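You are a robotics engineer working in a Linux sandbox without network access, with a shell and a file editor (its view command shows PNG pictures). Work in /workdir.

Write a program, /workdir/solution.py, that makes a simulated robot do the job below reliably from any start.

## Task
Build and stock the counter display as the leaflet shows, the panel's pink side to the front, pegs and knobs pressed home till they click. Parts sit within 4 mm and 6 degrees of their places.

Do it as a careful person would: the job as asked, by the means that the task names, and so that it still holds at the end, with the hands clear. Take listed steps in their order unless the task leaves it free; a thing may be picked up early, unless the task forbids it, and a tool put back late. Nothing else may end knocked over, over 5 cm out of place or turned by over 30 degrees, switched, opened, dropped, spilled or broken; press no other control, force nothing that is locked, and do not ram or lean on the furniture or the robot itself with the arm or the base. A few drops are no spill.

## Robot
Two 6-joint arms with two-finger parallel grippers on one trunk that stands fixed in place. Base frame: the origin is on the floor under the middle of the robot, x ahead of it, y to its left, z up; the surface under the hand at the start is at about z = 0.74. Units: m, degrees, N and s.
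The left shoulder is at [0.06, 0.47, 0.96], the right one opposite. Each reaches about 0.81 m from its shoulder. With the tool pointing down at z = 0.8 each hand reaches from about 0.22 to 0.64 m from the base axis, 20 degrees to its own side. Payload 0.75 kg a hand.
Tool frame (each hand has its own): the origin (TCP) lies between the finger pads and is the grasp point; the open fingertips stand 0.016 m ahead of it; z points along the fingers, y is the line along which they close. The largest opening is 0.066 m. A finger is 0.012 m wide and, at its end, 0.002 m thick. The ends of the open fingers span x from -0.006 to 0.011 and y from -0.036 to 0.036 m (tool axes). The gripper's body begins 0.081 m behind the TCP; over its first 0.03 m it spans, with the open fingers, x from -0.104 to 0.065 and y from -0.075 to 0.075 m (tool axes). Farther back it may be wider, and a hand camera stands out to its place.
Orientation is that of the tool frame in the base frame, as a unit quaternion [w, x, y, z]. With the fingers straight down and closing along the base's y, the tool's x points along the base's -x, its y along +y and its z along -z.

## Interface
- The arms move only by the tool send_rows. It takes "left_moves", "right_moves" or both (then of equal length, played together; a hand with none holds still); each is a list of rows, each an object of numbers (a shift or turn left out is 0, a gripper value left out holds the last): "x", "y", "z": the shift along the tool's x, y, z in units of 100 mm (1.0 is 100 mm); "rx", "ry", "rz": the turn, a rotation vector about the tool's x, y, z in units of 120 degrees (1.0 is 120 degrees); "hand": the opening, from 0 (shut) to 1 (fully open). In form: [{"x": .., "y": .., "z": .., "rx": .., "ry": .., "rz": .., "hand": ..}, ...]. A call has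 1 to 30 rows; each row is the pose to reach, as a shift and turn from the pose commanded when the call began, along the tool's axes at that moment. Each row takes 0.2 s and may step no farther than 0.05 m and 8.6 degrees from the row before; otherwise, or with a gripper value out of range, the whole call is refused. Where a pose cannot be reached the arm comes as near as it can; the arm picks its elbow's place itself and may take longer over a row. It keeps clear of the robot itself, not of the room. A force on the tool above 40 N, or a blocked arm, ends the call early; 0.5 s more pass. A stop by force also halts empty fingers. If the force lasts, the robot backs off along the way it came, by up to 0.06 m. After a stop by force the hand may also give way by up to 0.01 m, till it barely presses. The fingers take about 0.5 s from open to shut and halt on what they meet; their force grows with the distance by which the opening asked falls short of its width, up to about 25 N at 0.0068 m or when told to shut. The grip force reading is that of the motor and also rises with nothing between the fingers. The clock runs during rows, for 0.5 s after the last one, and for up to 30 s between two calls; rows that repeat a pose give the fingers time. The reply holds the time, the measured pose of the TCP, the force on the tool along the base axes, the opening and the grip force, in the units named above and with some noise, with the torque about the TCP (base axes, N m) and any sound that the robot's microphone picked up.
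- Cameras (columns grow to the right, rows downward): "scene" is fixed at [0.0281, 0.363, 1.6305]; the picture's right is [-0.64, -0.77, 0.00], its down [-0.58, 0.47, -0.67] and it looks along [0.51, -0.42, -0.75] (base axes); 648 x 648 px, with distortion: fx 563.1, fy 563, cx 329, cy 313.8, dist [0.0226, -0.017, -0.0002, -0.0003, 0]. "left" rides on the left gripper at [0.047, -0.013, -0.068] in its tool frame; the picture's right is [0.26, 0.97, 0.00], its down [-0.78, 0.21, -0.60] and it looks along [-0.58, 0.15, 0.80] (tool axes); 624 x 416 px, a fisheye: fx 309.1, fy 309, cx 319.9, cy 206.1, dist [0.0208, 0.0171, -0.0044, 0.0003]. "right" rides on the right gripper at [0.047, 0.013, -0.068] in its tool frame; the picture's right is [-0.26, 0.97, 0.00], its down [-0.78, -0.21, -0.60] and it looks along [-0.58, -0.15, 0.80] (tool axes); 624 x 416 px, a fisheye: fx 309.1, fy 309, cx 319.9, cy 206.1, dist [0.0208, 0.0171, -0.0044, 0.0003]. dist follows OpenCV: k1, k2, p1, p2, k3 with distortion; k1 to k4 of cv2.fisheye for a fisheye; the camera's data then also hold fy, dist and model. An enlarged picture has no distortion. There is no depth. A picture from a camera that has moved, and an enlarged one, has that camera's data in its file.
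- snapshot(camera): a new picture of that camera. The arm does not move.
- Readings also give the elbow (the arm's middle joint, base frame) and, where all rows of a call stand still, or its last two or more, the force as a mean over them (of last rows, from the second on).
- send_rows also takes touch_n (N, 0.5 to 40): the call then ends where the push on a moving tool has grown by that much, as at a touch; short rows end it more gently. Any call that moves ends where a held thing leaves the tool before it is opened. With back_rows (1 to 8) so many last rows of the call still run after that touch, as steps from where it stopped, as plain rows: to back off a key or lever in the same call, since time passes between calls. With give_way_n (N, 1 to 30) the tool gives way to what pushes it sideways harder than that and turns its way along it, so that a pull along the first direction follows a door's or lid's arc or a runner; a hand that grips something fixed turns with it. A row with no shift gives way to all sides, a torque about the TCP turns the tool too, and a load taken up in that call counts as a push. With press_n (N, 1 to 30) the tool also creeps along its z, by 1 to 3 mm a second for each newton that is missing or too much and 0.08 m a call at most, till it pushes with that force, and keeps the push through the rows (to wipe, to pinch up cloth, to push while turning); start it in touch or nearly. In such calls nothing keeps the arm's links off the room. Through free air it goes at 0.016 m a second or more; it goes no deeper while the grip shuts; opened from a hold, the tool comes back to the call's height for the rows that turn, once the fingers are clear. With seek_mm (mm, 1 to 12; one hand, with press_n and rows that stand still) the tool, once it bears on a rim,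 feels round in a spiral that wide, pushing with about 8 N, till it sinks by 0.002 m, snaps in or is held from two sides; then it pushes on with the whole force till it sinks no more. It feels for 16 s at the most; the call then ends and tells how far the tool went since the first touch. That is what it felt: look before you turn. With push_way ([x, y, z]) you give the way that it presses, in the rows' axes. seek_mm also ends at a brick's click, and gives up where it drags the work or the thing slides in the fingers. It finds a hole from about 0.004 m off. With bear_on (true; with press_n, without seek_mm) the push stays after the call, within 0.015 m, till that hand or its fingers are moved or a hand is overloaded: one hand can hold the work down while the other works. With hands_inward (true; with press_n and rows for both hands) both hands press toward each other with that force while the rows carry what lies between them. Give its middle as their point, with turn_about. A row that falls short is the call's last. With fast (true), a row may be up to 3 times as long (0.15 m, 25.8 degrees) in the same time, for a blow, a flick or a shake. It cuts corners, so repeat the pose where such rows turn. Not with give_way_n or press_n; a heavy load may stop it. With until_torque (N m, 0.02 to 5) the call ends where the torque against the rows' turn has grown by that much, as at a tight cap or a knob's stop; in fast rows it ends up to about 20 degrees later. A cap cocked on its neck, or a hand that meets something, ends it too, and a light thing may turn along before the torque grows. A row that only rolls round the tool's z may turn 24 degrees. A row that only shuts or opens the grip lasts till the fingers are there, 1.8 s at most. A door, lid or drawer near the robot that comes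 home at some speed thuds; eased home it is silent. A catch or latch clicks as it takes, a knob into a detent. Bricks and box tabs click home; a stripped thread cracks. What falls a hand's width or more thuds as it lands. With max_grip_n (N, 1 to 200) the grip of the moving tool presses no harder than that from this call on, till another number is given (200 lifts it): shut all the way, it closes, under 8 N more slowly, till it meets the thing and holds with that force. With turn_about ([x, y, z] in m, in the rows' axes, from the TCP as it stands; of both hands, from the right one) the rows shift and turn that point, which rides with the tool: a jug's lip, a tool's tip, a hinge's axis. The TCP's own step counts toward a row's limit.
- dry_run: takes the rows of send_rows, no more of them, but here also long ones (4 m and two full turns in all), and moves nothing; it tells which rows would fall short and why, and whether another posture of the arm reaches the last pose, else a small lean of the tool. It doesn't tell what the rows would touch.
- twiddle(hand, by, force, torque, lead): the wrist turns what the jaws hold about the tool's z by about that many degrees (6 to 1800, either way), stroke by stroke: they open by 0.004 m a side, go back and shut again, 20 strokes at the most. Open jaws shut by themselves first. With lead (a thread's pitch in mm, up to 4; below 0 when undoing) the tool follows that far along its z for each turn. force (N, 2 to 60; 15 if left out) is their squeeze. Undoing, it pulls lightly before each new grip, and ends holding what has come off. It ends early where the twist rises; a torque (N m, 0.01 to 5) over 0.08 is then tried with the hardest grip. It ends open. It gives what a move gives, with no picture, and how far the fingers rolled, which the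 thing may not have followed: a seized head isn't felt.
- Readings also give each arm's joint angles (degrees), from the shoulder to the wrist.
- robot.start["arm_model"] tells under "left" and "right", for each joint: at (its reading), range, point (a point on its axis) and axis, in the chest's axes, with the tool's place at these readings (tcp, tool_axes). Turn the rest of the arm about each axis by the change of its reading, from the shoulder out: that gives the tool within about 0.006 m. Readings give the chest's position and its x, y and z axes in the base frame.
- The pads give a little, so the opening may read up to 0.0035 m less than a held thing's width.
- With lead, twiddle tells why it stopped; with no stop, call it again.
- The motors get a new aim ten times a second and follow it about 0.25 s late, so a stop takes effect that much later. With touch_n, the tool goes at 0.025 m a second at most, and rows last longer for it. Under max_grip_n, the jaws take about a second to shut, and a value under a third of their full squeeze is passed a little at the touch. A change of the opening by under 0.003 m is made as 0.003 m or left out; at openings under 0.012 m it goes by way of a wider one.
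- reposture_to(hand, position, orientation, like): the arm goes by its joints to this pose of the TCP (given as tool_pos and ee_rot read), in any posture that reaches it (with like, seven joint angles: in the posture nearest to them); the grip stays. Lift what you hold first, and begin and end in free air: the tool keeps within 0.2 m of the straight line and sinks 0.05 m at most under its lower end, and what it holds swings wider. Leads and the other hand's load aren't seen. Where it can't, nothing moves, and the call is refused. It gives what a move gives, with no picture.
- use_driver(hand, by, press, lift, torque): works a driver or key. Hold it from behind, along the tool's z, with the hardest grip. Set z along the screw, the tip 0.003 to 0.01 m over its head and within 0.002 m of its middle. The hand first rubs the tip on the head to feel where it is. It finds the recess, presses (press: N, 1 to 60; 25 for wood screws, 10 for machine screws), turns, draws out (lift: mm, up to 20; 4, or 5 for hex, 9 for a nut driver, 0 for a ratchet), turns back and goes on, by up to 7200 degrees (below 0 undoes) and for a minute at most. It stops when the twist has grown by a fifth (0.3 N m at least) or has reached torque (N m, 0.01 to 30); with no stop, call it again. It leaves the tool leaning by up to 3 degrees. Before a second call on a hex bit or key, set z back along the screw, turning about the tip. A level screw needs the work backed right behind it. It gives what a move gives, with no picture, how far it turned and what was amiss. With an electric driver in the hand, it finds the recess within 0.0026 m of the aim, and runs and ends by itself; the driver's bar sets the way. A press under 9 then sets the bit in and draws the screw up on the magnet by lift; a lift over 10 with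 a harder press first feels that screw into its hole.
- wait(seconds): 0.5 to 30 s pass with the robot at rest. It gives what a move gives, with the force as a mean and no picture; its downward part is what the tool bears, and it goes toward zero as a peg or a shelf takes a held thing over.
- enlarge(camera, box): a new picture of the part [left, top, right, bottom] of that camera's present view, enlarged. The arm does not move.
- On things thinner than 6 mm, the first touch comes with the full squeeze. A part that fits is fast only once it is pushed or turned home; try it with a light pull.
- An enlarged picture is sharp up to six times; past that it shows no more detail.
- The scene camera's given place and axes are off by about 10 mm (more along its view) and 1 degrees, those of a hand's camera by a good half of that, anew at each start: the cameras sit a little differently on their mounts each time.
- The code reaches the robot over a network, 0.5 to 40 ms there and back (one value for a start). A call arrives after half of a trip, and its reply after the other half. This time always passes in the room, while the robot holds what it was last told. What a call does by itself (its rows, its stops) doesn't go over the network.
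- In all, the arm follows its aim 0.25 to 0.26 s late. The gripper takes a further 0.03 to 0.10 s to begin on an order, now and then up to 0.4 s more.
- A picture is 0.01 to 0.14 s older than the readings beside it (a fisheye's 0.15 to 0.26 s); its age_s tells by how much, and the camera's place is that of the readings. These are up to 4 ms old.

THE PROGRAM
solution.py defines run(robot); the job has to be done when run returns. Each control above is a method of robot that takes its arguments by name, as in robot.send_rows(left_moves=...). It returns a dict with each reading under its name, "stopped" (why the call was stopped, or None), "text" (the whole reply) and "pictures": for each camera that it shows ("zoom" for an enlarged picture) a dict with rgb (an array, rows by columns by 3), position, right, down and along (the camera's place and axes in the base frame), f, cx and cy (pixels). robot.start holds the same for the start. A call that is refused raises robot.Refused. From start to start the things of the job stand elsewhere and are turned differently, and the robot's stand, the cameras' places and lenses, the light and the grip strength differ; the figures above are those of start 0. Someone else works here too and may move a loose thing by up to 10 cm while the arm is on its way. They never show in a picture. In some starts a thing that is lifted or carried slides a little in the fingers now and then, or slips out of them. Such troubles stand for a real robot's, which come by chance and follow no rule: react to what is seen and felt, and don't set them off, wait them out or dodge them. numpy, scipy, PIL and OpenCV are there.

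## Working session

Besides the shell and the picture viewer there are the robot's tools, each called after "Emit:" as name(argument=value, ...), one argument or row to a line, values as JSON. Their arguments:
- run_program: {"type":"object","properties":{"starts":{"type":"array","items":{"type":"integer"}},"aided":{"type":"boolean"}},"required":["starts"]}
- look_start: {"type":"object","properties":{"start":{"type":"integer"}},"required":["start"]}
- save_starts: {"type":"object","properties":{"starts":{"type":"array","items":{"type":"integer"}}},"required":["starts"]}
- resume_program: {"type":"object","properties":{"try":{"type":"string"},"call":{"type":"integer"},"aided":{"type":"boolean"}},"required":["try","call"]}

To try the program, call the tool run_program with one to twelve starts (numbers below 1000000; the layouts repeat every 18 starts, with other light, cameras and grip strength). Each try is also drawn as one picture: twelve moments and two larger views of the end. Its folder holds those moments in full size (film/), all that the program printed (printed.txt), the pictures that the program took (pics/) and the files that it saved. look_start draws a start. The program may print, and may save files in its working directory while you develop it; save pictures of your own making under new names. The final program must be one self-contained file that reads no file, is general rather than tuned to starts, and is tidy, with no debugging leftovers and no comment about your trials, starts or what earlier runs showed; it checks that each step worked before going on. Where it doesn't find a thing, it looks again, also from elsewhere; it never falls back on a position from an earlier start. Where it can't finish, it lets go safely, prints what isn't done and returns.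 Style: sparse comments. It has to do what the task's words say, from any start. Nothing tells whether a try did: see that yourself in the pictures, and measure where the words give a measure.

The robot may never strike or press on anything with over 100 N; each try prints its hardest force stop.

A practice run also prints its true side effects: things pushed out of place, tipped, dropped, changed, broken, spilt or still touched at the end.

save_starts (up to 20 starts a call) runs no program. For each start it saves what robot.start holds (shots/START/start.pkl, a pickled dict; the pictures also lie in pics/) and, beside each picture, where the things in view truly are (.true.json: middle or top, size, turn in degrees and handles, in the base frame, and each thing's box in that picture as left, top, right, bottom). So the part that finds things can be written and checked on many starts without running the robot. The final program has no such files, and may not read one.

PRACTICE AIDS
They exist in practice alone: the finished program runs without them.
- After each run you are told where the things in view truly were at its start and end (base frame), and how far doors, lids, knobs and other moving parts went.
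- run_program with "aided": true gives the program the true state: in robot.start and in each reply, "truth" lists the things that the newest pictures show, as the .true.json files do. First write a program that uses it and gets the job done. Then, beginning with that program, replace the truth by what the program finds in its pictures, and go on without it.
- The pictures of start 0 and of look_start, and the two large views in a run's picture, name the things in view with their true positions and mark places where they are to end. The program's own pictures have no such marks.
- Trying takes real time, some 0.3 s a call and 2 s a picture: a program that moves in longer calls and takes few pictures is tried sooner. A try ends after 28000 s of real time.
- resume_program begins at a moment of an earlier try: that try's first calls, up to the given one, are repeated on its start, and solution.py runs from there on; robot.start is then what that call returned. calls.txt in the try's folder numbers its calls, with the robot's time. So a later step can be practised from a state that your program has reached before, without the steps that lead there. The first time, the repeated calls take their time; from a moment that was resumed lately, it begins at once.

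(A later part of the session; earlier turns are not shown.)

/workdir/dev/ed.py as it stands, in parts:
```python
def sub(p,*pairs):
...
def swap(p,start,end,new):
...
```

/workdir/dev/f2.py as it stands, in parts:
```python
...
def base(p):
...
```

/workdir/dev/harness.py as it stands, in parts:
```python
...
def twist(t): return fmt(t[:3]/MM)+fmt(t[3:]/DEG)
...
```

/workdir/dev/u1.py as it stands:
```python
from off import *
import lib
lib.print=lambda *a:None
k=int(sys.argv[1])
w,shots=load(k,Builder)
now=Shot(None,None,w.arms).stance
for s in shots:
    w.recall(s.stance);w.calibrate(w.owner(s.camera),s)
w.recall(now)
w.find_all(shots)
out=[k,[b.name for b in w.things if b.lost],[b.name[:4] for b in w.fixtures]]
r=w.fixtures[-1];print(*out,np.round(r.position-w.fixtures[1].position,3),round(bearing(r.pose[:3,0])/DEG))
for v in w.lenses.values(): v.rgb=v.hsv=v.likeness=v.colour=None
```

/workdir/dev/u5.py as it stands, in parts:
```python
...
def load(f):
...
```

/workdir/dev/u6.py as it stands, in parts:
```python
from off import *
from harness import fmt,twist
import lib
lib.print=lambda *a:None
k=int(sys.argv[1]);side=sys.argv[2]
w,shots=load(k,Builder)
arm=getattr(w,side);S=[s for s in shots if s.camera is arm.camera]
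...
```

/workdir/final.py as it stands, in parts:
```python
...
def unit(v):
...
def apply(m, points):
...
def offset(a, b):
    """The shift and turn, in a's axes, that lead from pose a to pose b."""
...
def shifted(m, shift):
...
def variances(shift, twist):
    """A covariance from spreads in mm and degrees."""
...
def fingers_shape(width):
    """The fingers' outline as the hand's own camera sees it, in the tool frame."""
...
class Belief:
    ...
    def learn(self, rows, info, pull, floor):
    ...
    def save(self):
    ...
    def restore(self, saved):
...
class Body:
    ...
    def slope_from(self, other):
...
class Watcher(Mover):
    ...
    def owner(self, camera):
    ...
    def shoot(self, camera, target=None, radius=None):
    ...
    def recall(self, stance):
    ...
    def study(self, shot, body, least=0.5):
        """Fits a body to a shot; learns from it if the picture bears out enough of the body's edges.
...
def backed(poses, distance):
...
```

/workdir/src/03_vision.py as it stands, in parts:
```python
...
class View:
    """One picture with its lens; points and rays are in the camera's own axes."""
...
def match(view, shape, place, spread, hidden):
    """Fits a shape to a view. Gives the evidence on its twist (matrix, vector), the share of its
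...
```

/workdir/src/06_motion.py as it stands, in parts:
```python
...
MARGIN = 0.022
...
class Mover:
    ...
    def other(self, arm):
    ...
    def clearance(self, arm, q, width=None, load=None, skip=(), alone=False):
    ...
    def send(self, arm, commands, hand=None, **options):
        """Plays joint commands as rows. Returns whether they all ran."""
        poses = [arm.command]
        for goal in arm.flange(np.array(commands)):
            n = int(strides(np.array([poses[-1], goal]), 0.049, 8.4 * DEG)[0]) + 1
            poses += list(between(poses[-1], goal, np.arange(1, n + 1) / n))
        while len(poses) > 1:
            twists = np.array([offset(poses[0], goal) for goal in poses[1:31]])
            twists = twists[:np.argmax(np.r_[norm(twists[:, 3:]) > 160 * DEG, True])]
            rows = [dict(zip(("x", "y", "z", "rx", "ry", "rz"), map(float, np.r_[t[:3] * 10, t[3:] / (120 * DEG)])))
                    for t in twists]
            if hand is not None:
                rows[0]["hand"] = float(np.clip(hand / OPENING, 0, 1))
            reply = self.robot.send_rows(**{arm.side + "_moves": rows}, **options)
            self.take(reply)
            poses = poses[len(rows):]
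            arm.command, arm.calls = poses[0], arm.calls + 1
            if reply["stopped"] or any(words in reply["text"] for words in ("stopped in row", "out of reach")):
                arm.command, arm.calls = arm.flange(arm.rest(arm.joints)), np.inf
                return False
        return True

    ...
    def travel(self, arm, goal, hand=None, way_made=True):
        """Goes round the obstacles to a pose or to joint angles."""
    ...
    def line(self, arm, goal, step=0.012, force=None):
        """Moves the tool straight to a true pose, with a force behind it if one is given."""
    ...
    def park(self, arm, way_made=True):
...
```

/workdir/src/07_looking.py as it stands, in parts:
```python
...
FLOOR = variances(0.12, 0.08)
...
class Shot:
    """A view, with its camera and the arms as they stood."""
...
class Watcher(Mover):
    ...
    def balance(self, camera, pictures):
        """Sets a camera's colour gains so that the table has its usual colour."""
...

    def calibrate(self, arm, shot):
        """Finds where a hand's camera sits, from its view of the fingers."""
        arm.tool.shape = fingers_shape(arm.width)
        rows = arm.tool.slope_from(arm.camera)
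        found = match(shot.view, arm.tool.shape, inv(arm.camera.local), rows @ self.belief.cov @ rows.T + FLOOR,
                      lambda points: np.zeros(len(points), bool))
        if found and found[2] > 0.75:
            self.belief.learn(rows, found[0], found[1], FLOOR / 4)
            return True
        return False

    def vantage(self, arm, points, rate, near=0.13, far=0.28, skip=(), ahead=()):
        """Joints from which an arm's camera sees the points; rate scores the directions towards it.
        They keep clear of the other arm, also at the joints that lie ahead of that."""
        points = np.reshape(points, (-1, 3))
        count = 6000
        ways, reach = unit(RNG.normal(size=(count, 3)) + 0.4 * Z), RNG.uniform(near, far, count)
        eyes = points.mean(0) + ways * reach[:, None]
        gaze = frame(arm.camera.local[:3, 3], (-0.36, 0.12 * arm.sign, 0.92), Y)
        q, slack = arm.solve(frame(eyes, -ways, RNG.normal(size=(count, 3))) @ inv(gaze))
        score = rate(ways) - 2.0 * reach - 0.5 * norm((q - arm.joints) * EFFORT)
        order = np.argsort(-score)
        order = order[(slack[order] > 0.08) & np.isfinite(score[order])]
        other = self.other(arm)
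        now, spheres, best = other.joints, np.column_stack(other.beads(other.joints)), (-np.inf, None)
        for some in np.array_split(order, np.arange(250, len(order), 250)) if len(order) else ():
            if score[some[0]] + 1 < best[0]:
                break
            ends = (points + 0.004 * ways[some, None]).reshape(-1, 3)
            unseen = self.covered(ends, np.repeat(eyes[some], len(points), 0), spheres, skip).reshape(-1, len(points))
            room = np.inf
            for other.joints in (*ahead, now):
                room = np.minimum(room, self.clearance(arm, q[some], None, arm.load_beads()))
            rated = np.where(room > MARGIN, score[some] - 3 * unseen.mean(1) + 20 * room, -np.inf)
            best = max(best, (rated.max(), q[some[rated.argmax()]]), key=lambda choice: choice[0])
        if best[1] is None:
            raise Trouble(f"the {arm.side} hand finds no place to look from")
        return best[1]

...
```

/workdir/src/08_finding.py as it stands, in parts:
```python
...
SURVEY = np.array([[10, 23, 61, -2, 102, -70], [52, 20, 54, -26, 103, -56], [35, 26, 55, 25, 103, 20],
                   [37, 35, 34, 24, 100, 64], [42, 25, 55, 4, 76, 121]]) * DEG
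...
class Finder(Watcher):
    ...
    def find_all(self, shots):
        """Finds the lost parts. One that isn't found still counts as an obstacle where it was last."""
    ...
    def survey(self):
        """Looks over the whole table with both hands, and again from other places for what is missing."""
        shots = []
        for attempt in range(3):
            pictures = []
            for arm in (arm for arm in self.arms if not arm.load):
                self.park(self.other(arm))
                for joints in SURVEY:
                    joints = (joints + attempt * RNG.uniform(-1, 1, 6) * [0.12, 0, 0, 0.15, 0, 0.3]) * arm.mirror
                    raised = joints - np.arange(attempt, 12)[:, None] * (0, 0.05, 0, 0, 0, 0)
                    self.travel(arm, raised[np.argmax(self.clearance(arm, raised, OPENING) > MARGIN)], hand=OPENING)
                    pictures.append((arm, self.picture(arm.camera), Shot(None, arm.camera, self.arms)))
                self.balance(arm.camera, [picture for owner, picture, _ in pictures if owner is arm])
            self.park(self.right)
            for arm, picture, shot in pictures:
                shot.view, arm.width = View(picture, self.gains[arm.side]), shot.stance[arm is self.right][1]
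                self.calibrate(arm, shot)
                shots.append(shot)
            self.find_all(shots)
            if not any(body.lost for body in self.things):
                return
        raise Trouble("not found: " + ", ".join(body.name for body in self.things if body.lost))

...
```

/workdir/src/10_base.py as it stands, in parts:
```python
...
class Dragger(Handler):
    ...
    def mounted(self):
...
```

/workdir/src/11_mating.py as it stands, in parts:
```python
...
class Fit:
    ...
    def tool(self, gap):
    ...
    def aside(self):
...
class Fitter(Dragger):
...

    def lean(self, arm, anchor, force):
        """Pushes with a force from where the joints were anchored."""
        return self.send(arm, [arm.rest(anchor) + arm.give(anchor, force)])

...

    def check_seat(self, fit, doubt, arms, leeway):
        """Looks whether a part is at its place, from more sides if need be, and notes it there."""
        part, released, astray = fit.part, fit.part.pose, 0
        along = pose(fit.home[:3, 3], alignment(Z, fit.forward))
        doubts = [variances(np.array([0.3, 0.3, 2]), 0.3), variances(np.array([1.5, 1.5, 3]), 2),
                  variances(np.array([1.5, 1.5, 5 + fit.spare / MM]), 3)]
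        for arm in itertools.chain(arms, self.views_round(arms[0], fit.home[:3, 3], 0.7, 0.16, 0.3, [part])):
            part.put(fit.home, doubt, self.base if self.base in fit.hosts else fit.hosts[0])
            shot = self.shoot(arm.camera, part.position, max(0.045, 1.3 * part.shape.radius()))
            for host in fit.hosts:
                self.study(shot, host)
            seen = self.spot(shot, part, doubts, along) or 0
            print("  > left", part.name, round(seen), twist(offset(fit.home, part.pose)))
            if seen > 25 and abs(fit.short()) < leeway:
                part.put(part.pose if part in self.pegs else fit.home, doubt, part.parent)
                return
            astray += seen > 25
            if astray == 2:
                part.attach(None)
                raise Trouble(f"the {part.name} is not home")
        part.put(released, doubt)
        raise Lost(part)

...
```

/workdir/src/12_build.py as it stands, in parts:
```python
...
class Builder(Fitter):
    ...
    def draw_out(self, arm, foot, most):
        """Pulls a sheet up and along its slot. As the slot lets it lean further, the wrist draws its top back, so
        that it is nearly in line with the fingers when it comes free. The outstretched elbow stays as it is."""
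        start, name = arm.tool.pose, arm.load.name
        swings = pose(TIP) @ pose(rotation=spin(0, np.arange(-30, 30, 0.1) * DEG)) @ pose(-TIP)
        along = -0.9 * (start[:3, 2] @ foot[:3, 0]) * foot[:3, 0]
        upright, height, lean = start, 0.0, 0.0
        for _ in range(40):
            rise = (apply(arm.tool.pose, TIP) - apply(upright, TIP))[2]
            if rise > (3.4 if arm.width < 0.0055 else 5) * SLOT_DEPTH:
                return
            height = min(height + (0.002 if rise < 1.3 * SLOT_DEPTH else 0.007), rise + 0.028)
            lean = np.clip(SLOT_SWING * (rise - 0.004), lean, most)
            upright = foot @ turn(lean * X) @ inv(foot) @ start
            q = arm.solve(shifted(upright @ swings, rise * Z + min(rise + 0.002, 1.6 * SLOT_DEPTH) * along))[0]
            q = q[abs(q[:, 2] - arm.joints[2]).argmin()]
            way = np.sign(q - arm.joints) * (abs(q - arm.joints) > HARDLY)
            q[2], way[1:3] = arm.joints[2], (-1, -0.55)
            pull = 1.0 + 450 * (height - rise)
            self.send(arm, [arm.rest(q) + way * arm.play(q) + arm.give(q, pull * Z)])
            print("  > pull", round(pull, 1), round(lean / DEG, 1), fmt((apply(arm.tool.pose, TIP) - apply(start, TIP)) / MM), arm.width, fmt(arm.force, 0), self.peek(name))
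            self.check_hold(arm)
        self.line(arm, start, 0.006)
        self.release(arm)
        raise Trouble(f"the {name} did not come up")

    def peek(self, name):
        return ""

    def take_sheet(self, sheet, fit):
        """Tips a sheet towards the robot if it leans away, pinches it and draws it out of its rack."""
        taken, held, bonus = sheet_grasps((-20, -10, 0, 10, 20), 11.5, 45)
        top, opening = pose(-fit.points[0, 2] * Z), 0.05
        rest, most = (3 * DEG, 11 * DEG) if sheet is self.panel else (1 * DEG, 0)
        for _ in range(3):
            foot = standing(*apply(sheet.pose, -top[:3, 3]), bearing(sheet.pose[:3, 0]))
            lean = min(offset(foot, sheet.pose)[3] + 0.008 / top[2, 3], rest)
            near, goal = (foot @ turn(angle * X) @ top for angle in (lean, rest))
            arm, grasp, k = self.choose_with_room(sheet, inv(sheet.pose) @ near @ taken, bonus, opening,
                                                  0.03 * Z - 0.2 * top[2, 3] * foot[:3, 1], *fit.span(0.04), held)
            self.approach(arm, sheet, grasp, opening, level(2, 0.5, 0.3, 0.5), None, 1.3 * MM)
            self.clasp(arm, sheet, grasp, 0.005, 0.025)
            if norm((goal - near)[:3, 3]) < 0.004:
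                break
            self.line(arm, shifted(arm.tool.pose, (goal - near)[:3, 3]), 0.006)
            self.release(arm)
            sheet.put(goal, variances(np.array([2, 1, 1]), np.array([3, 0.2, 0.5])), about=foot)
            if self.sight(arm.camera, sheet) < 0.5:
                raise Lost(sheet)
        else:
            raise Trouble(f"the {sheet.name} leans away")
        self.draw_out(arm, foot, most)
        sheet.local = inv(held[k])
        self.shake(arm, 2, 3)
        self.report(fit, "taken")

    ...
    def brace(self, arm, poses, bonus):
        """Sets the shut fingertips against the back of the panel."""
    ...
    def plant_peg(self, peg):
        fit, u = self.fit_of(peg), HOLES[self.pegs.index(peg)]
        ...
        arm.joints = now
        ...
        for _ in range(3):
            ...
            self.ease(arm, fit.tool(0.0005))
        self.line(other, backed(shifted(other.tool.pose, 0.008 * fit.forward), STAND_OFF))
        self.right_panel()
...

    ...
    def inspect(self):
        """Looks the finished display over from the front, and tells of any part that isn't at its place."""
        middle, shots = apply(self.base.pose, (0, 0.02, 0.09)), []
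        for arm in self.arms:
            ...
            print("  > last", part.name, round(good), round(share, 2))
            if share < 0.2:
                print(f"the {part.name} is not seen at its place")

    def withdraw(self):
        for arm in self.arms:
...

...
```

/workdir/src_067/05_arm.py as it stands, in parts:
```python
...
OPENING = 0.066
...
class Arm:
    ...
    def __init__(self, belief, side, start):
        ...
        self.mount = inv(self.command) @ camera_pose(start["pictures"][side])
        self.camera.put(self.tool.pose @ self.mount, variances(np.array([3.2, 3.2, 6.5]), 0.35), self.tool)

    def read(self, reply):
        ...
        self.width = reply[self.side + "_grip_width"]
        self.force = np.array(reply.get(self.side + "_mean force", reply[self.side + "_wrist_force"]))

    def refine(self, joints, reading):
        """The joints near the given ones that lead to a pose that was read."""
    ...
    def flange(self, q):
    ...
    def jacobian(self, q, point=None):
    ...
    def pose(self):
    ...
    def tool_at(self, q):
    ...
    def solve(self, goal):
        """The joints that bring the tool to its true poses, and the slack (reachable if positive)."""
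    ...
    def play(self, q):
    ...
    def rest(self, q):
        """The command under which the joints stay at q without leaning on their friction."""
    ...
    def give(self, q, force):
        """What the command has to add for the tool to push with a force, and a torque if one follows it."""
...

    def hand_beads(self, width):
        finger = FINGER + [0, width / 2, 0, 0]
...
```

View /workdir/v/a.png

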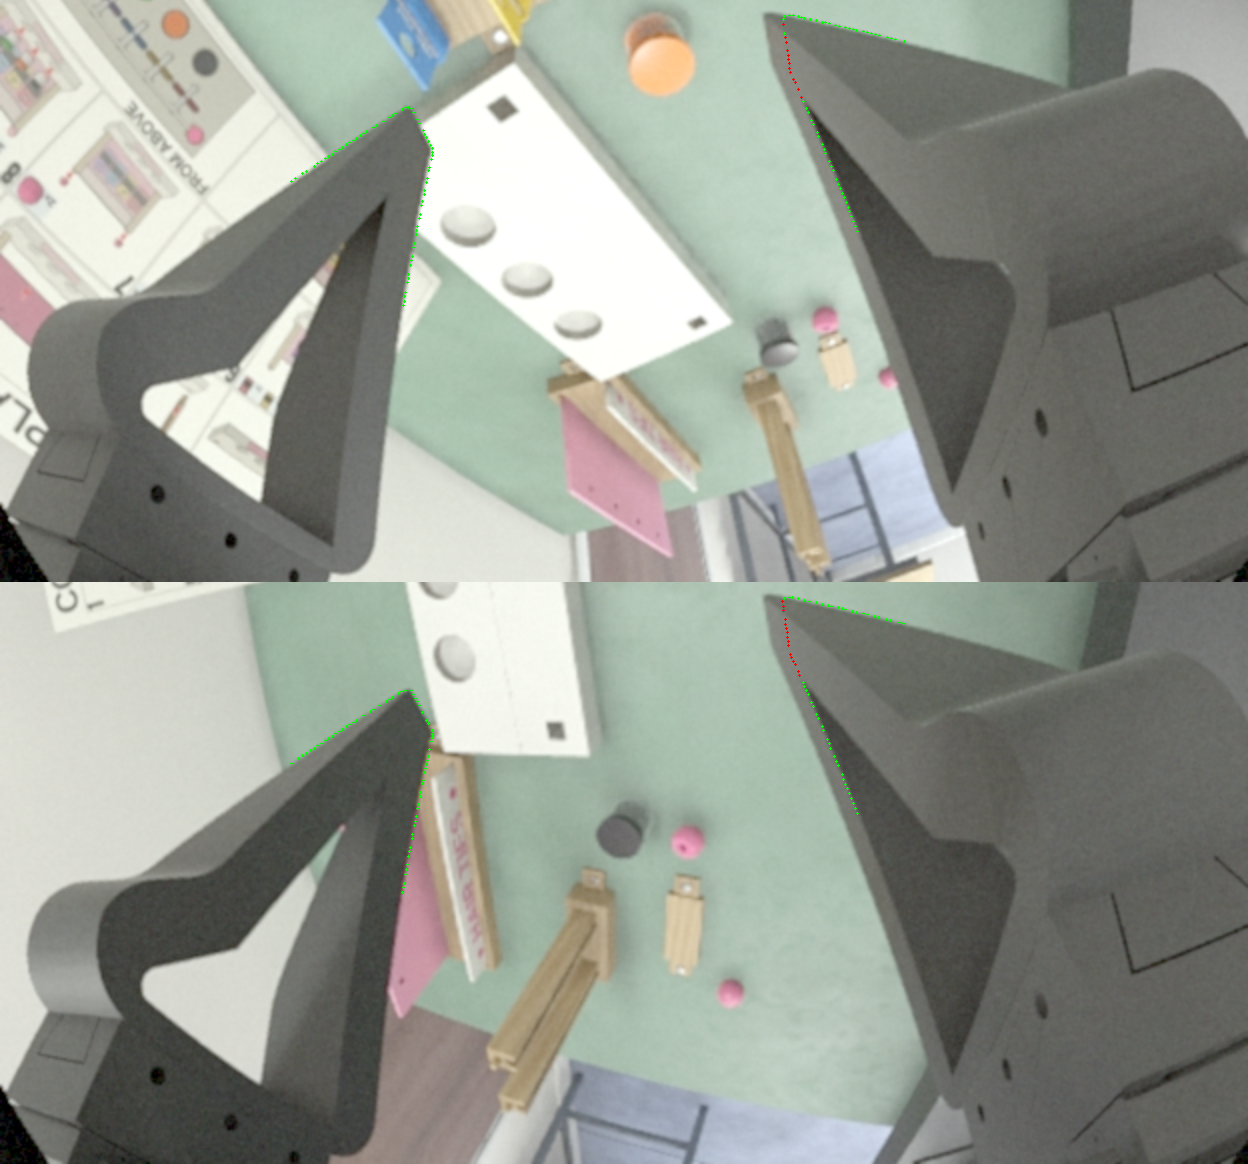

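```bash
cd /workdir; cp -r src src_068; cat > /tmp/e.py <<'E'
from ed import *
swap('07_looking.py','    def calibrate(self, arm, shot):','    def vantage(','''    def calibrate(self, arm, shots):
        """Finds where a hand's camera sits, from its views of the fingers. The first view leads the
        others, so each has its turn till all agree."""
        before = self.belief.save()
        best = (0.0, before)
        for first in range(3 * len(shots)):
            agreed = 0.0
            for shot in np.roll(shots, first):
                arm.tool.shape = fingers_shape(shot.stance[arm is self.right][1])
                rows = arm.tool.slope_from(arm.camera)
                found = match(shot.view, arm.tool.shape, inv(arm.camera.local), rows @ self.belief.cov @ rows.T + FLOOR,
                              lambda points: np.zeros(len(points), bool))
                if found and found[2] > 0.75:
                    self.belief.learn(rows, found[0], found[1], FLOOR / 4)
                    agreed += found[2] / len(shots)
            best = max(best, (agreed, self.belief.save()), key=lambda choice: choice[0])
            self.belief.restore(before)
            if best[0] > 0.985:
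                break
        self.belief.restore(best[1])
        print("  > calibrated", arm.side, first, round(best[0], 3), twist(offset(arm.mount, arm.camera.local)))

''')
swap('08_finding.py','            pictures = []\n','            self.find_all(shots)\n            if not any','''            for arm in (arm for arm in self.arms if not arm.load):
                self.park(self.other(arm))
                pictures, own = [], []
                for joints in SURVEY:
                    joints = (joints + attempt * RNG.uniform(-1, 1, 6) * [0.12, 0, 0, 0.15, 0, 0.3]) * arm.mirror
                    raised = joints - np.arange(attempt, 12)[:, None] * (0, 0.05, 0, 0, 0, 0)
                    self.travel(arm, raised[np.argmax(self.clearance(arm, raised, OPENING) > MARGIN)], hand=OPENING)
                    pictures.append(self.picture(arm.camera))
                    own.append(Shot(None, arm.camera, self.arms))
                self.balance(arm.camera, pictures)
                for picture, shot in zip(pictures, own):
                    shot.view = View(picture, self.gains[arm.side])
                self.calibrate(arm, own)
                shots += own
            self.park(self.right)
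''')
sub('05_arm.py',('variances(np.array([3.2, 3.2, 6.5]), 0.35)','variances(np.array([4.5, 4.5, 9]), 0.45)'),
 ('''        self.force = np.array(reply.get(self.side + "_mean force", reply[self.side + "_wrist_force"]))
''','''        self.force = np.array(reply.get(self.side + "_mean force", reply[self.side + "_wrist_force"]))
        self.wrench = np.r_[reply[self.side + "_wrist_force"], reply[self.side + "_torque"]]
'''),
 ('''    def hand_beads(self''','''    def guess_command(self):
        """Takes the commanded pose to be what the motors' torques tell."""
        self.command, self.calls = self.flange(self.rest(self.joints) - self.give(self.joints, self.wrench)), np.inf

    def hand_beads(self'''))
sub('06_motion.py',('''            if reply["stopped"] or any(words in reply["text"] for words in ("stopped in row", "out of reach")):
                arm.command, arm.calls = arm.flange(arm.rest(arm.joints)), np.inf
                return False
''','''            if reply["stopped"] or "stopped in row" in reply["text"]:
                for either in self.arms:
                    either.command, either.calls = either.flange(either.rest(either.joints)), np.inf
                return False
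            if "out of reach" in reply["text"]:
                arm.guess_command()
                return False
'''))
swap('11_mating.py','    def lean(self','    def check_seat(','''    def lean(self, arm, q, force, sliding=False):
        """Pushes with a force from the given joints; sliding, also with what their friction takes of it."""
        way = np.sign(np.linalg.solve(arm.jacobian(q), np.r_[force, 0, 0, 0]))
        return self.send(arm, [arm.rest(q) + sliding * way * arm.play(q) + arm.give(q, force)] * (1 + sliding))

    def clicked(self):
        return any(sound in self.heard for sound in ("snap", "click"))

    def press(self, arm, fit, most, brace=None):
        """Pushes an entered load harder and harder till it clicks; another hand may hold against it."""
        self.heard, start, gone, given = "", shifted(arm.tool.pose, -fit.aside().mean(0)), 0.0, 0.0
        anchor, push, hold = brace and brace.joints, 2.0, 2.0
        while push <= most and gone < fit.depth + 0.012 and abs(given) < 0.008:
            done = self.lean(arm, arm.solve(shifted(start, (gone + 0.001) * fit.forward))[0], push * fit.forward, True)
            gone = (arm.tool.pose - start)[:3, 3] @ fit.forward
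            if brace:
                given = (brace.tool.pose - brace.tool_at(anchor))[:3, 3] @ fit.forward
            print("  > press", push, hold, fmt((arm.tool.pose - start)[:3, 3] / MM), brace and fmt((brace.tool.pose - brace.tool_at(anchor))[:3, 3] / MM), fmt(arm.force, 0), brace and fmt(brace.force, 0))
            push += 2.5 if given < 0.002 else 0.5
            hold += 2.5 if given > -0.002 else 0.5
            if self.clicked() or not done or brace and not self.lean(brace, anchor, -hold * fit.forward):
                break
        hands = [(arm, arm.joints)] + [(brace, anchor)] * bool(brace)
        ramps = [np.linspace(hand.refine(hand.joints, hand.command), hand.rest(q), int(push / 5) + 2) for hand, q in hands]
        for commands in list(zip(*ramps))[1:]:
            for (hand, _), command in zip(hands, commands):
                self.send(hand, [command])
        return self.clicked()

''')
swap('12_build.py','        for _ in range(3):\n            if clicked := ','        self.line(other, backed(shifted(other.tool.pose, 0.008','''        clicked = self.press(arm, fit, 22, other)
''')
sub('12_build.py',('''            if share < 0.2:
''','''            if good < 10 and share < 0.2 and self.in_view(part, shots):
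'''))
E
./py /tmp/e.py; grep -n "\.force\b" src/*.py | cut -c1-120; sed -n 1,80p src/10_base.py
```

```text
src/05_arm.py:50:        self.force = np.array(reply.get(self.side + "_mean force", reply[self.side + "_wrist_force"]))
src/10_base.py:232:            print("LEG", went, seen, np.round((self.base_state() - aimed)[:2] / MM), round(wrap(self.
src/11_mating.py:234:            print("  > press", push, hold, fmt((arm.tool.pose - start)[:3, 3] / MM), brace and fmt(
src/12_build.py:162:            print("  > pull", round(pull, 1), round(lean / DEG, 1), fmt((apply(arm.tool.pose, TIP) -

# ---------------------------------------------------------------- bringing the base within reach

WORK = np.array([0.34, 0.012, -90 * DEG])  # where both arms reach all of the display
DRAG, DRAG_RADIUS = 13.0, 0.094  # the table's friction on the base, and its mean lever
LATTICE = np.array([0.015, 0.015, 7.5 * DEG])
# For tubs and knobs: the opening, the thickness, and the ways to set them down (tilts and height), the better first.
TUB = 0.056, 0.041, (((0,), TUB_HEIGHT), ((-90, 90), 21))
KNOB = 0.042, 0.0275, (((0,), KNOB_FLAT), ((-93, 93), 13.7))


def round_grasps(centre, beyond, most):
    """Grasps across a round thing, leaned from its axis by up to `most` degrees. The fingertips reach
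    `beyond` the point of its axis at the height `centre`."""
    azimuth, tilt = grid(np.arange(0, 180, 12) * DEG, np.arange(-most, most + 1, 10) * DEG).T
    ways = leaning(azimuth, tilt)
    return pinches((centre * Z + beyond * ways) * MM, heading(azimuth + np.pi / 2), ways)


def steepness(body, grasps):
    """A bonus for grasps that come from above, and along a round thing's axis."""
    return -(body.pose @ grasps)[:, 2, 2] - 0.5 * grasps[:, 2, 2] - 1.5


def base_handles():
    """Pinches on the walls of the wells and sockets: a tool pose in the base's frame, the wall's thickness, a toll."""
    walls = [((u, WELL_V, -7.5), Y, 31, (-36, -20, 0, 20, 36), 0) for u in (-37.5, 37.5)]
    walls += [((u, -68.5, -7.5), X, 13, (-36, -20, 0, 20, 36), 0) for u in WELLS[::2]]
    walls += [((u, SOCKET_V, -4.5), Y, 15.3, (-18, 18), 4) for u in (-157.4, 157.4)]
    for point, along, width, tilts, toll in walls:
        for tilt in np.array(tilts) * DEG:
            for grasp in pinches((np.array([point]) - along * point[2] * np.sin(tilt) * (0.5 if toll else 1)) * MM,
                                 np.cross(along, Z), along * np.sin(tilt) - Z * np.cos(tilt)):
                yield grasp, width * MM, toll + 3 * (1 - np.cos(tilt))


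def base_pose(state):
    return pose(state * [1, 1, 0] + (TABLE + BASE_HEIGHT * MM) * Z, spin(2, state[..., 2]))


def state_of(place):
    return np.r_[place[:2, 3], bearing(place[:3, 0])]


def drag_wrench(move, lever):
    """The force and the torque at a handle, `lever` away from the middle, for a move (x, y, yaw) of the base."""
    scale = DRAG / norm(move * [1, 1, DRAG_RADIUS])[..., None]
    force = scale * move * [1, 1, 0]
    return force, scale * move * [0, 0, DRAG_RADIUS ** 2] - np.cross(lever * [1, 1, 0], force)


@contextlib.contextmanager
def hidden(bodies):
    """Leaves the bodies out of what is known of the room for a while."""
    for body in bodies:
        body.known = False
    try:
        yield
    finally:
        for body in bodies:
            body.known = True


class Dragger(Handler):
    """Clears the way, and slides and turns the base to where it can be built on."""

    base_brought = False

    def base_state(self):
        return state_of(self.base.pose)

    def mounted(self):
        return [body for body in self.things if body.rides_on(self.base)]

    def base_lattice(self):
        """The cells, states and room of the free places for the base; the first is where it stands."""
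        cells = grid(np.arange(-26, 12), np.arange(-16, 17), np.arange(48))
        cells = cells[np.argsort(cells.any(1), kind="stable")]
        states = self.base_state() + cells * LATTICE
        inside = (abs(states[:, :2] - (0.5, -0.05)) < (0.2, 0.16)).all(1) | (abs(cells[:, :2]) < 2).all(1)
```

```bash
cd /workdir; cat > /tmp/e.py <<'E'
from ed import *
swap('12_build.py','        middle, shots = apply(self.base.pose, (0, 0.02, 0.09)), []','    def withdraw(','''        middle, shares = apply(self.base.pose, (0, 0.02, 0.09)), {}
        for arm in self.arms:
            self.park(self.other(arm))
            side = unit(self.base.pose[:3, :3] @ (-0.5 * arm.sign, -1, 0.9))
            self.travel(arm, self.vantage(arm, middle, lambda ways: 6 * ways @ side, 0.24, 0.34), hand=OPENING)
            for shot in (self.shoot(arm.camera), self.shoot(arm.camera, middle + 0.07 * arm.sign * Y, 0.11)):
                for part in (self.base, *self.mounted()):
                    if found := self.study(shot, part, 0.4):
                        shares[part] = max(shares.get(part, 0), found[0])
        print("  > last", [round(share, 2) for share in shares.values()])
        for part, share in shares.items():
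            if share < 0.4:
                print(f"the {part.name} is not seen at its place")

''')
sub('05_arm.py',('''        self.force = np.array(reply.get(self.side + "_mean force", reply[self.side + "_wrist_force"]))
''',''))
sub('11_mating.py',('fmt(arm.force, 0), brace and fmt(brace.force, 0))','fmt(arm.wrench[:3], 0), brace and fmt(brace.wrench[:3], 0), fmt((arm.flange(arm.rest(arm.joints) - arm.give(arm.joints, arm.wrench)) - arm.command)[:3, 3] / MM))'))
sub('12_build.py',('fmt(arm.force, 0), self.peek(name))','fmt(arm.wrench[:3], 0))'),('''    def peek(self, name):
        return ""

''',''),('start, name = arm.tool.pose, arm.load.name\n        swings','start, name = arm.tool.pose, arm.load.name\n        swings'))
sub('/workdir/dev/u1.py',('''now=Shot(None,None,w.arms).stance
for s in shots:
    w.recall(s.stance);w.calibrate(w.owner(s.camera),s)
w.recall(now)
''','''from harness import fmt,twist
lib.fmt=fmt;lib.twist=twist;lib.print=lambda *a:print(k,*a);t=time.time()
for arm in w.arms: w.calibrate(arm,[s for s in shots if s.camera is arm.camera])
lib.print=lambda *a:None
'''))
E
./py /tmp/e.py; cat dev/mk.py; sed -n 80,263p src/10_base.py;  export OMP_NUM_THREADS=1; time (ls data/sv_* | sed 's/[^0-9]//g' | xargs -n1 -P2 ./py u1.py 2>&1 | sort -n | cut -c1-100 | awk '{printf "%s%s", $0, (NR%3?" | ":"\n")}' | sed "s/'shee', 'post', 'card', 'peg ', 'leaf', 'knob'/all/; s/ *> calibrated//g")
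```

```text
"""concatenates src into the self-contained program"""
import glob,re,sys
s=''.join(open(f).read() for f in sorted(glob.glob('/workdir/src/*.py')))
def cut(pattern,n=None):
    global s
    s,k=re.subn(pattern,'',s)
    assert k and (n is None or k==n),(pattern,k)
cut(r'    def report\(self.*\n.*\n\n',1)
cut(r'    def peek\(self.*\n.*\n\n',1)
cut(r' *print\("(  >|LEG|GRASP).*\n')
cut(r' *self\.report\(.*\n')
cut(r' *self\.index = keep\n',1)
cut(r' *sight\.good = good\n',1)
assert s.count('good.sum(), twist, sight')==1
s=s.replace('good.sum(), twist, sight','good.sum()')
compile(s,'solution.py','exec')
assert not re.search(r'\bfmt\(|\btwist\(|peek|report',s)
open(sys.argv[1],'w').write(s)
print(len(s.splitlines()),'lines',len(s),'chars; longest',max(map(len,s.splitlines())))
        inside = (abs(states[:, :2] - (0.5, -0.05)) < (0.2, 0.16)).all(1) | (abs(cells[:, :2]) < 2).all(1)
        cells, states = cells[inside], states[inside]
        rim = np.array([(u, v, -30) for u, v in grid(np.linspace(-165, 165, 23), np.linspace(-75, 75, 11))
                        if abs(u) == 165 or abs(v) == 75]) * MM
        flat = grid(MAP_X, MAP_Y, [TABLE + 0.004])[:, None]
        chart = self.gaps(flat, 0.0, [self.base, *self.tubs, *self.knobs, *self.mounted()], floor=-1).reshape(len(MAP_X), -1)
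        room = []
        for some in np.array_split(states, 40):
            at = ((apply(base_pose(some), rim)[..., :2] - (MAP_X[0], MAP_Y[0])) / CELL).astype(np.float32)
            room += list(cv2.remap(chart.astype(np.float32), at[..., 1], at[..., 0], cv2.INTER_LINEAR).min(1))
        free = np.array(room) > min(0.012, room[0] - 0.002)
        return cells[free], states[free], np.array(room)[free]

    def base_way(self, pinch_torque):
        """The cheapest chain of strokes (arm, grasp, wall, states) that brings the base to its place."""
        cells, states, room = self.base_lattice()
        moves = np.array([m for m in grid(*[(-1, 0, 1)] * 3) if m.any()])
        lengths = norm(moves * [1, 1, 0.8]).astype(np.float32)
        index = np.full((60, 60, 48), len(cells))
        index[tuple(cells.T)] = np.arange(len(cells))
        after = np.array([index[tuple(((cells + m) % index.shape).T)] for m in moves])
        options, tolls, torques = [], [], []
        others = [body for body in self.things + self.fixtures if body not in self.mounted()]
        for arm, (grasp, wall, toll) in itertools.product(self.arms, base_handles()):
            hand = arm.hand_beads(wall + 0.013)
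            near = apply(self.base.pose @ np.array([grasp, backed(grasp, STAND_OFF)]), hand[:, :3])
            if arm.load or self.gaps(near, hand[:, 3], others, floor=-1).min() < 0.008:
                continue
            tools = base_pose(states) @ grasp
            fits = (arm.solve(tools)[1] > 0.1) & (apply(tools, arm.palm[-8:, :3])[..., 0].min(1) > PLATFORM_X + 0.01)
            fits[fits] = arm.solve(backed(tools[fits], STAND_OFF))[1] > 0.04
            if fits.any():
                lever = spin(2, states[0, 2] + np.arange(48) * LATTICE[2]) @ grasp[:3, 3]
                torque = abs(drag_wrench(moves[:, None] * LATTICE, lever)[1][..., 2])
                options.append((arm, grasp, wall))
                torques.append(np.where(torque < pinch_torque, 2 * torque, np.inf))
                tolls.append(np.where(fits, 1 + 0.02 / np.clip(room, 0.003, 0.05) + toll, np.inf))
        if not options:
            return None
        tolls, torques = np.array(tolls, np.float32), np.array(torques, np.float32)
        away = norm(np.column_stack([states[:, :2] - WORK[:2], wrap(states[:, 2] - WORK[2])]) / LATTICE)
        barred = np.column_stack([np.where(np.isinf(tolls), tolls, 0), np.full(len(options), np.inf, np.float32)])
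        left = barred + np.r_[np.where(away < 1.8, 8 * away, np.inf), 0].astype(np.float32)
        for _ in range(150):
            before = left.copy()
            for m, length in enumerate(lengths):
                onward = length * (tolls + torques[:, m, cells[:, 2]]) + left[:, after[m]]
                np.minimum(left[:, :-1], onward, out=left[:, :-1])
            np.minimum(left, left.min(0) + barred + 18, out=left)
            if (before == left).all():
                break
        strokes, node = [], 0
        while np.isfinite(left[:, node].min()):
            k = left[:, node].argmin()
            way = [states[node]]
            while True:
                onward = lengths * (tolls[k, node] + torques[k, :, cells[node, 2]]) + left[k, after[:, node]]
                if onward.min() > left[k, node] + 1e-3:
                    break
                way.append(way[-1] + moves[onward.argmin()] * LATTICE)
                node = after[onward.argmin(), node]
            if away[node] < 1.8 and left[:, node].min() > 8 * away[node] - 1e-3:
                goal = np.r_[WORK[:2], way[-1][2] + wrap(WORK[2] - way[-1][2])]
                return strokes + [(*options[k], np.array(way[:max(1, len(way) - 1)] + [goal]))]
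            strokes.append((*options[k], np.array(way)))

    def free_places(self, body, swept):
        """Some places on the table near a loose part that are free, and out of the way."""
        places = grid(np.arange(0.26, 0.47, 0.02), np.arange(-0.54, 0.39, 0.02), [TABLE + 0.004])
        room = np.minimum(self.gaps(places[:, None], 0.0, [body], most=0.07, floor=-1), swept(places) - 0.01)
        places = places[room > min(0.06, room.max() - 0.01)]
        before_pegs = np.array([apply(peg.pose, -0.13 * Z) for peg in self.pegs])
        places = places[np.argsort(norm(places - body.position) + 0.3 * (cdist(places, before_pegs).min(1) < 0.07))[:48:6]]
        return places - 0.004 * Z

    def set_aside(self, body, swept=lambda places: 1.0, choose=None):
        """Stands a tub or a knob at a free place or, failing that, lays it there on its side."""
        tub, choose = body in self.tubs, choose or self.choose_with_room
        opening, thickness, rests = TUB if tub else KNOB
        self.orient(body)
        grasps = round_grasps(-18, 0, 50 if body.pose[2, 2] > 0.9 else 160) if tub else round_grasps(-1.5, 4, 160)
        unrolled = pose(rotation=spin(2, np.pi / 2 - bearing(grasps[:, :3, 1]))) @ grasps
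        for tilts, height in rests:
            targets = np.array([pose(place + height * MM * Z, spin(2, yaw) @ spin(1, tilt * DEG))
                                for place in self.free_places(body, swept) for yaw in np.arange(0, 360, 30) * DEG for tilt in tilts])
            with contextlib.suppress(NoHold):
                arm, grasp, k = choose(body, grasps, steepness(body, grasps), opening, 0.045 * Z, targets, 0.04 * Z, unrolled)
                self.approach(arm, body, grasp, opening, variances(2.5, 0), 0.04)
                self.clasp(arm, body, grasp, thickness)
                self.lift(arm, 0.045 * Z)
                targets = targets @ unrolled[k] @ inv(grasp)
                return self.set_down(arm, self.best_target(arm, targets, 0.04 * Z, -2 * norm(targets[:, :3, 3] - body.position)))
        raise NoHold(f"no way to move the {body.name}")

    def lay_down(self, arm):
        """Puts the load on the table or, if it can't lie there, back where it was taken from."""
        part, rests = arm.load, []
        if part.kind in LYING:
            rolls = range(0, 360, 30) if part.kind in ("peg", "tub") else LYING[part.kind][4]
            rests = [lying(part.kind, roll) for roll in rolls]
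        if part.kind in ("tub", "knob"):
            rests += [pose((TUB_HEIGHT if part.kind == "tub" else KNOB_FLAT) * MM * Z)]
        if part.kind == "knob":
            rests += [pose(13.7 * MM * Z, spin(1, 93 * DEG) @ spin(2, roll * DEG)) for roll in range(0, 360, 30)]
        targets = np.array([pose(place, spin(2, yaw)) @ rest for place in self.free_places(part, lambda places: 1.0)
                            for yaw in np.arange(0, 360, 30) * DEG for rest in rests] + [part.origin])
        room = self.gaps(apply(targets, part.beads[:, :3]), 0.0, [part], floor=-1)
        bonus = np.r_[np.where(room > 0.015, targets[:, 2, 2], -np.inf)[:-1], -9]
        self.set_down(arm, self.best_target(arm, targets, 0.04 * Z, bonus))
        part.lost = True

    def loose_parts(self):
        return [body for body in self.tubs + self.knobs if body.known and not body.parent]

    def choose_with_room(self, part, grasps, bonus, opening, lift, *rest):
        """Chooses a grasp, and first moves loose parts aside if they leave none."""
        with contextlib.suppress(NoHold):
            return self.choose(part, grasps, bonus, opening, lift, *rest)
        loose = [body for body in self.loose_parts() if body is not part]
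        with hidden(loose):
            arm, grasp, _ = self.choose(part, grasps, bonus, opening, lift, *rest)
        centres, radii = arm.beads(arm.solve(self.pick_stations(part, grasp, lift))[0], opening)

        def swept(points):
            return np.min([cdist(points + 0.02 * Z, station) - radii for station in centres], (0, 2))

        for body in loose:
            if swept(body.position[None] - 0.03 * Z)[0] < 0.035:
                self.set_aside(body, swept, self.choose)
        return self.choose(part, grasps, bonus, opening, lift, *rest)

    def stroke(self, arm, grasp, wall, states):
        """Pinches a wall of the base and leads the base through the states, as long as it follows."""
        self.approach(arm, self.base, grasp, wall + 0.013, level(2, 1))
        self.clasp(arm, self.base, grasp, wall + 0.002)
        self.base.attach(None)
        arm.load, aimed = None, states[0]
        states[1:-1] = (states[:-2] + 2 * states[1:-1] + states[2:]) / 4
        for leg in np.array_split(states[1:], int(np.ceil((len(states) - 1) / 3))) + [states[-1:]] * 2:
            now = self.base_state()
            now[2] = aimed[2] + wrap(now[2] - aimed[2])
            slid = state_of(inv(base_pose(now)) @ arm.tool.pose @ inv(grasp))
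            if abs(slid[2]) > 14 * DEG or arm.width < 0.6 * wall or norm((now - states[-1]) / LATTICE) < 0.4:
                break
            held, way = standing(*slid[:2], 0, slid[2]) @ grasp, np.vstack([now, leg])
            way = np.array([np.interp(np.arange(0, len(leg) + 0.1, 0.5), range(len(way)), column) for column in way.T]).T
            places, aimed = base_pose(way[1:]), leg[-1]
            wrench = np.hstack(drag_wrench(np.diff(way, axis=0), (places @ held - places)[:, :3, 3])) - [0, 0, 1.5, 0, 0, 0]
            went = self.follow(arm, arm.solve(places @ held)[0], wrench)
            place = base_pose(state_of(arm.tool.pose @ inv(held)))
            self.base.put(place, level(2.5, 7, 0.3, 0.5), about=pose(apply(place @ grasp, TIP)))
            seen = self.sight(arm.camera, self.base) > 0.5
            print("LEG", went, seen, np.round((self.base_state() - aimed)[:2] / MM), round(wrap(self.base_state() - aimed)[2] / DEG, 1), np.round(slid / [MM, MM, DEG], 1), arm.width, arm.force)
            if not (went and seen):
                break
        self.relax(arm)
        self.release(arm)
        self.base.loosen(level(2, 2))
        if self.sight(arm.camera, self.base) < 0.5:
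            raise Lost(self.base)

    def base_placed(self, leniency=1):
        miss = self.base_state() - WORK
        return norm(miss[:2]) < 0.013 * leniency and abs(wrap(miss[2])) < 4 * DEG * leniency

    def bring_base(self):
        for _ in range(20):
            if self.base_placed():
                self.base_brought = True
                return
            strokes = self.base_way(0.4) or self.base_way(0.9)
            if not strokes:
                break
            places = base_pose(np.vstack([stroke[-1] for stroke in strokes]))

            def swept(points):
                return self.base.shape.distance(apply(inv(places), points)).min(0)

            in_way = [body for body in self.loose_parts() if swept(body.position[None] - 0.01 * Z)[0] < 0.045]
            if in_way:
                self.set_aside(in_way[RNG.integers(len(in_way))], swept)
            else:
                self.stroke(*strokes[0])
        raise NoHold("no way to bring the base within reach")
0 left 0 0.999 [2.5 -6.6 1.3][0.0 0.3 0.0] | 0 right 9 0.986 [-0.1 1.0 -11.2][0.1 0.2 -0.2] | 0 [] [all] [-0.097 -0.027 -0.   ] 87
1 left 0 0.998 [-0.6 1.4 5.0][-0.3 -0.1 -0.3] | 1 right 0 0.992 [2.4 5.1 3.2][0.7 0.2 0.4] | 1 [] [all] [-0.095 -0.03   0.   ] 87
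4 left 0 0.992 [0.3 0.2 1.0][0.1 0.2 -0.3] | 4 right 0 0.999 [-2.2 4.0 -1.1][-0.5 -0.3 -0.2] | 4 [] [all] [-0.099 -0.024 -0.   ] 87
6 left 0 0.988 [-3.0 6.0 -6.2][0.3 0.1 0.3] | 6 right 4 0.985 [1.6 1.7 -2.2][-0.1 -0.0 -0.3] | 6 [] [all] [-0.096 -0.027  0.   ] 87
9 left 0 0.994 [3.5 -2.7 1.3][0.5 0.2 -0.1] | 9 right 0 0.994 [2.3 -1.6 -8.0][-0.1 -0.1 -0.1] | 9 [] [all] [-0.096 -0.029  0.   ] 87
11 left 0 0.986 [2.0 -1.1 5.4][0.7 0.3 -0.8] | 11 right 0 0.996 [-4.1 -1.7 -1.1][-0.3 -0.4 0.7] | 11 [] [all] [-0.096 -0.025 -0.   ] 87
14 left 0 0.996 [-3.4 -1.6 8.5][-0.5 0.2 -0.1] | 14 right 0 0.988 [-0.5 3.7 -1.6][0.3 -0.2 0.5] | 14 [] [all] [-0.098 -0.034  0.   ] 87
16 left 0 0.992 [-1.5 3.6 -8.0][0.4 0.8 -0.8] | 16 right 0 0.998 [-0.7 -0.2 -7.8][0.3 -0.1 -0.3] | 16 [] [all] [-0.097 -0.026  0.   ] 87
18 left 0 0.995 [-2.1 -1.6 -4.8][0.2 -0.3 0.0] | 18 right 0 0.991 [-1.9 -1.8 -3.8][-0.2 -0.5 0.5] | 18 [] [all] [-0.098 -0.028  0.   ] 87
20 left 0 1.0 [-1.1 0.7 8.8][-0.1 0.3 0.2] | 20 right 0 0.994 [-4.0 -1.7 5.6][0.0 -0.2 0.0] | 20 [] [all] [-0.095 -0.027 -0.   ] 87
21 left 0 0.994 [-0.7 0.8 6.3][0.3 -0.4 0.4] | 21 right 14 0.982 [1.3 -7.2 2.4][0.2 0.1 -0.2] | 21 [] [all] [-0.097 -0.027  0.   ] 87
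23 left 0 0.998 [4.6 -6.9 12.4][0.3 0.2 -0.4] | 23 right 0 0.996 [0.6 -2.0 -3.0][-0.0 -0.2 0.3] | 23 [] [all] [-0.096 -0.03   0.   ] 87
24 left 10 0.985 [1.1 0.5 4.9][0.3 0.7 0.2] | 24 right 0 0.998 [-3.7 -3.2 -7.9][0.0 0.1 -0.3] | 24 [] [all] [-0.095 -0.034 -0.   ] 87
26 left 0 0.997 [-2.4 1.7 -3.0][-0.3 0.1 -0.6] | 26 right 0 0.991 [-5.7 -1.4 -8.3][0.1 -0.6 -0.5] | 26 [] [all] [-0.099 -0.031  0.   ] 87
28 left 0 0.992 [0.7 4.1 3.0][-0.2 0.2 0.1] | 28 right 14 0.985 [-1.5 -5.2 -1.4][-0.3 -0.2 0.0] | 28 [] [all] [-0.099 -0.029  0.   ] 87
30 left 1 0.989 [-2.1 -3.8 -7.1][-0.2 -0.0 0.2] | 30 right 4 0.985 [-2.0 0.2 -3.4][-0.1 -0.6 -0.2] | 30 [] [all] [-0.095 -0.029  0.   ] 87
36 left 0 0.995 [4.2 -7.2 -3.9][0.3 0.2 0.0] | 36 right 14 0.961 [3.7 3.6 18.7][-0.0 -0.1 0.3] | 36 [] [all] [-0.097 -0.024 -0.   ] 87
37 left 0 0.994 [-0.6 0.8 7.5][-0.1 0.6 0.3] | 37 right 0 0.997 [3.9 2.0 1.5][0.0 0.2 0.1] | 37 [] [all] [-0.095 -0.032  0.   ] 87
40 left 0 0.999 [4.2 -5.9 3.3][0.5 0.4 0.1] | 40 right 0 0.998 [0.1 -2.0 -1.1][0.1 0.2 0.3] | 40 [] [all] [-0.096 -0.027 -0.   ] 87
43 left 8 0.986 [-6.3 -1.3 11.7][0.3 0.4 -0.6] | 43 right 14 0.979 [-2.6 3.6 -1.7][-0.3 0.3 -0.6] | 43 [] [all] [-0.095 -0.028  0.   ] 87
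45 left 0 0.986 [-5.8 4.7 -0.3][0.0 0.0 0.6] | 45 right 14 0.97 [10.4 0.3 -13.1][-0.1 -0.1 0.7] | 45 [] [all] [-0.094 -0.029  0.   ] 87
47 left 0 0.993 [5.9 -0.6 -3.5][0.1 0.7 -0.1] | 47 right 0 1.0 [1.6 -0.1 -2.1][0.4 0.3 0.1] | 47 [] [all] [-0.095 -0.026  0.   ] 87
49 left 14 0.983 [-8.1 2.9 7.8][-0.3 0.0 0.6] | 49 right 0 0.993 [0.7 2.5 0.5][-0.2 -0.4 -0.7] | 49 [] [all] [-0.095 -0.031  0.   ] 87
50 left 0 0.997 [6.8 -0.9 14.2][-0.2 0.3 0.4] | 50 right 0 0.993 [3.5 -4.3 -1.9][-0.3 -0.2 0.1] | 50 [] [all] [-0.099 -0.032  0.   ] 87
real	3m40.429s
user	6m57.893s
sys	0m4.156s
```

```bash
cd /workdir; sed -i "/def peek/d" dev/mk.py; ./py mk.py /workdir/final.py; cat solution.py; cat st
```

```text
2756 lines 140911 chars; longest 136
import sys; sys.path.insert(0,'/workdir/dev')
from harness import *
def run(robot):
    w=begin(robot,Builder);lib.TRIES=5
    print(steps(w,w.steps()))
#!/bin/bash
# st run : troubles per start
cd /workdir; for d in runs/$1*; do echo "== $d $(tail -1 $d/printed.txt | cut -c1-150) | $(grep STEP $d/log.txt | tail -1) calls $(grep -c '^#' $d/log.txt)"; grep -v "^#\|^  \|^GRASP\|^LEG\|^CHECK\|^Traceback\|^$" $d/log.txt | awk '/^STEP/{s=$2;next}{print "   " s ": " $0}' | cut -c1-140; grep "stopped\|REFUSED\|slip\|thud\|left the\|leaves" $d/log.txt | sed 's/send_rows //; s/_moves//; s/(the readings.*//' | cut -c1-210 | head -${2:-5}; done
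```

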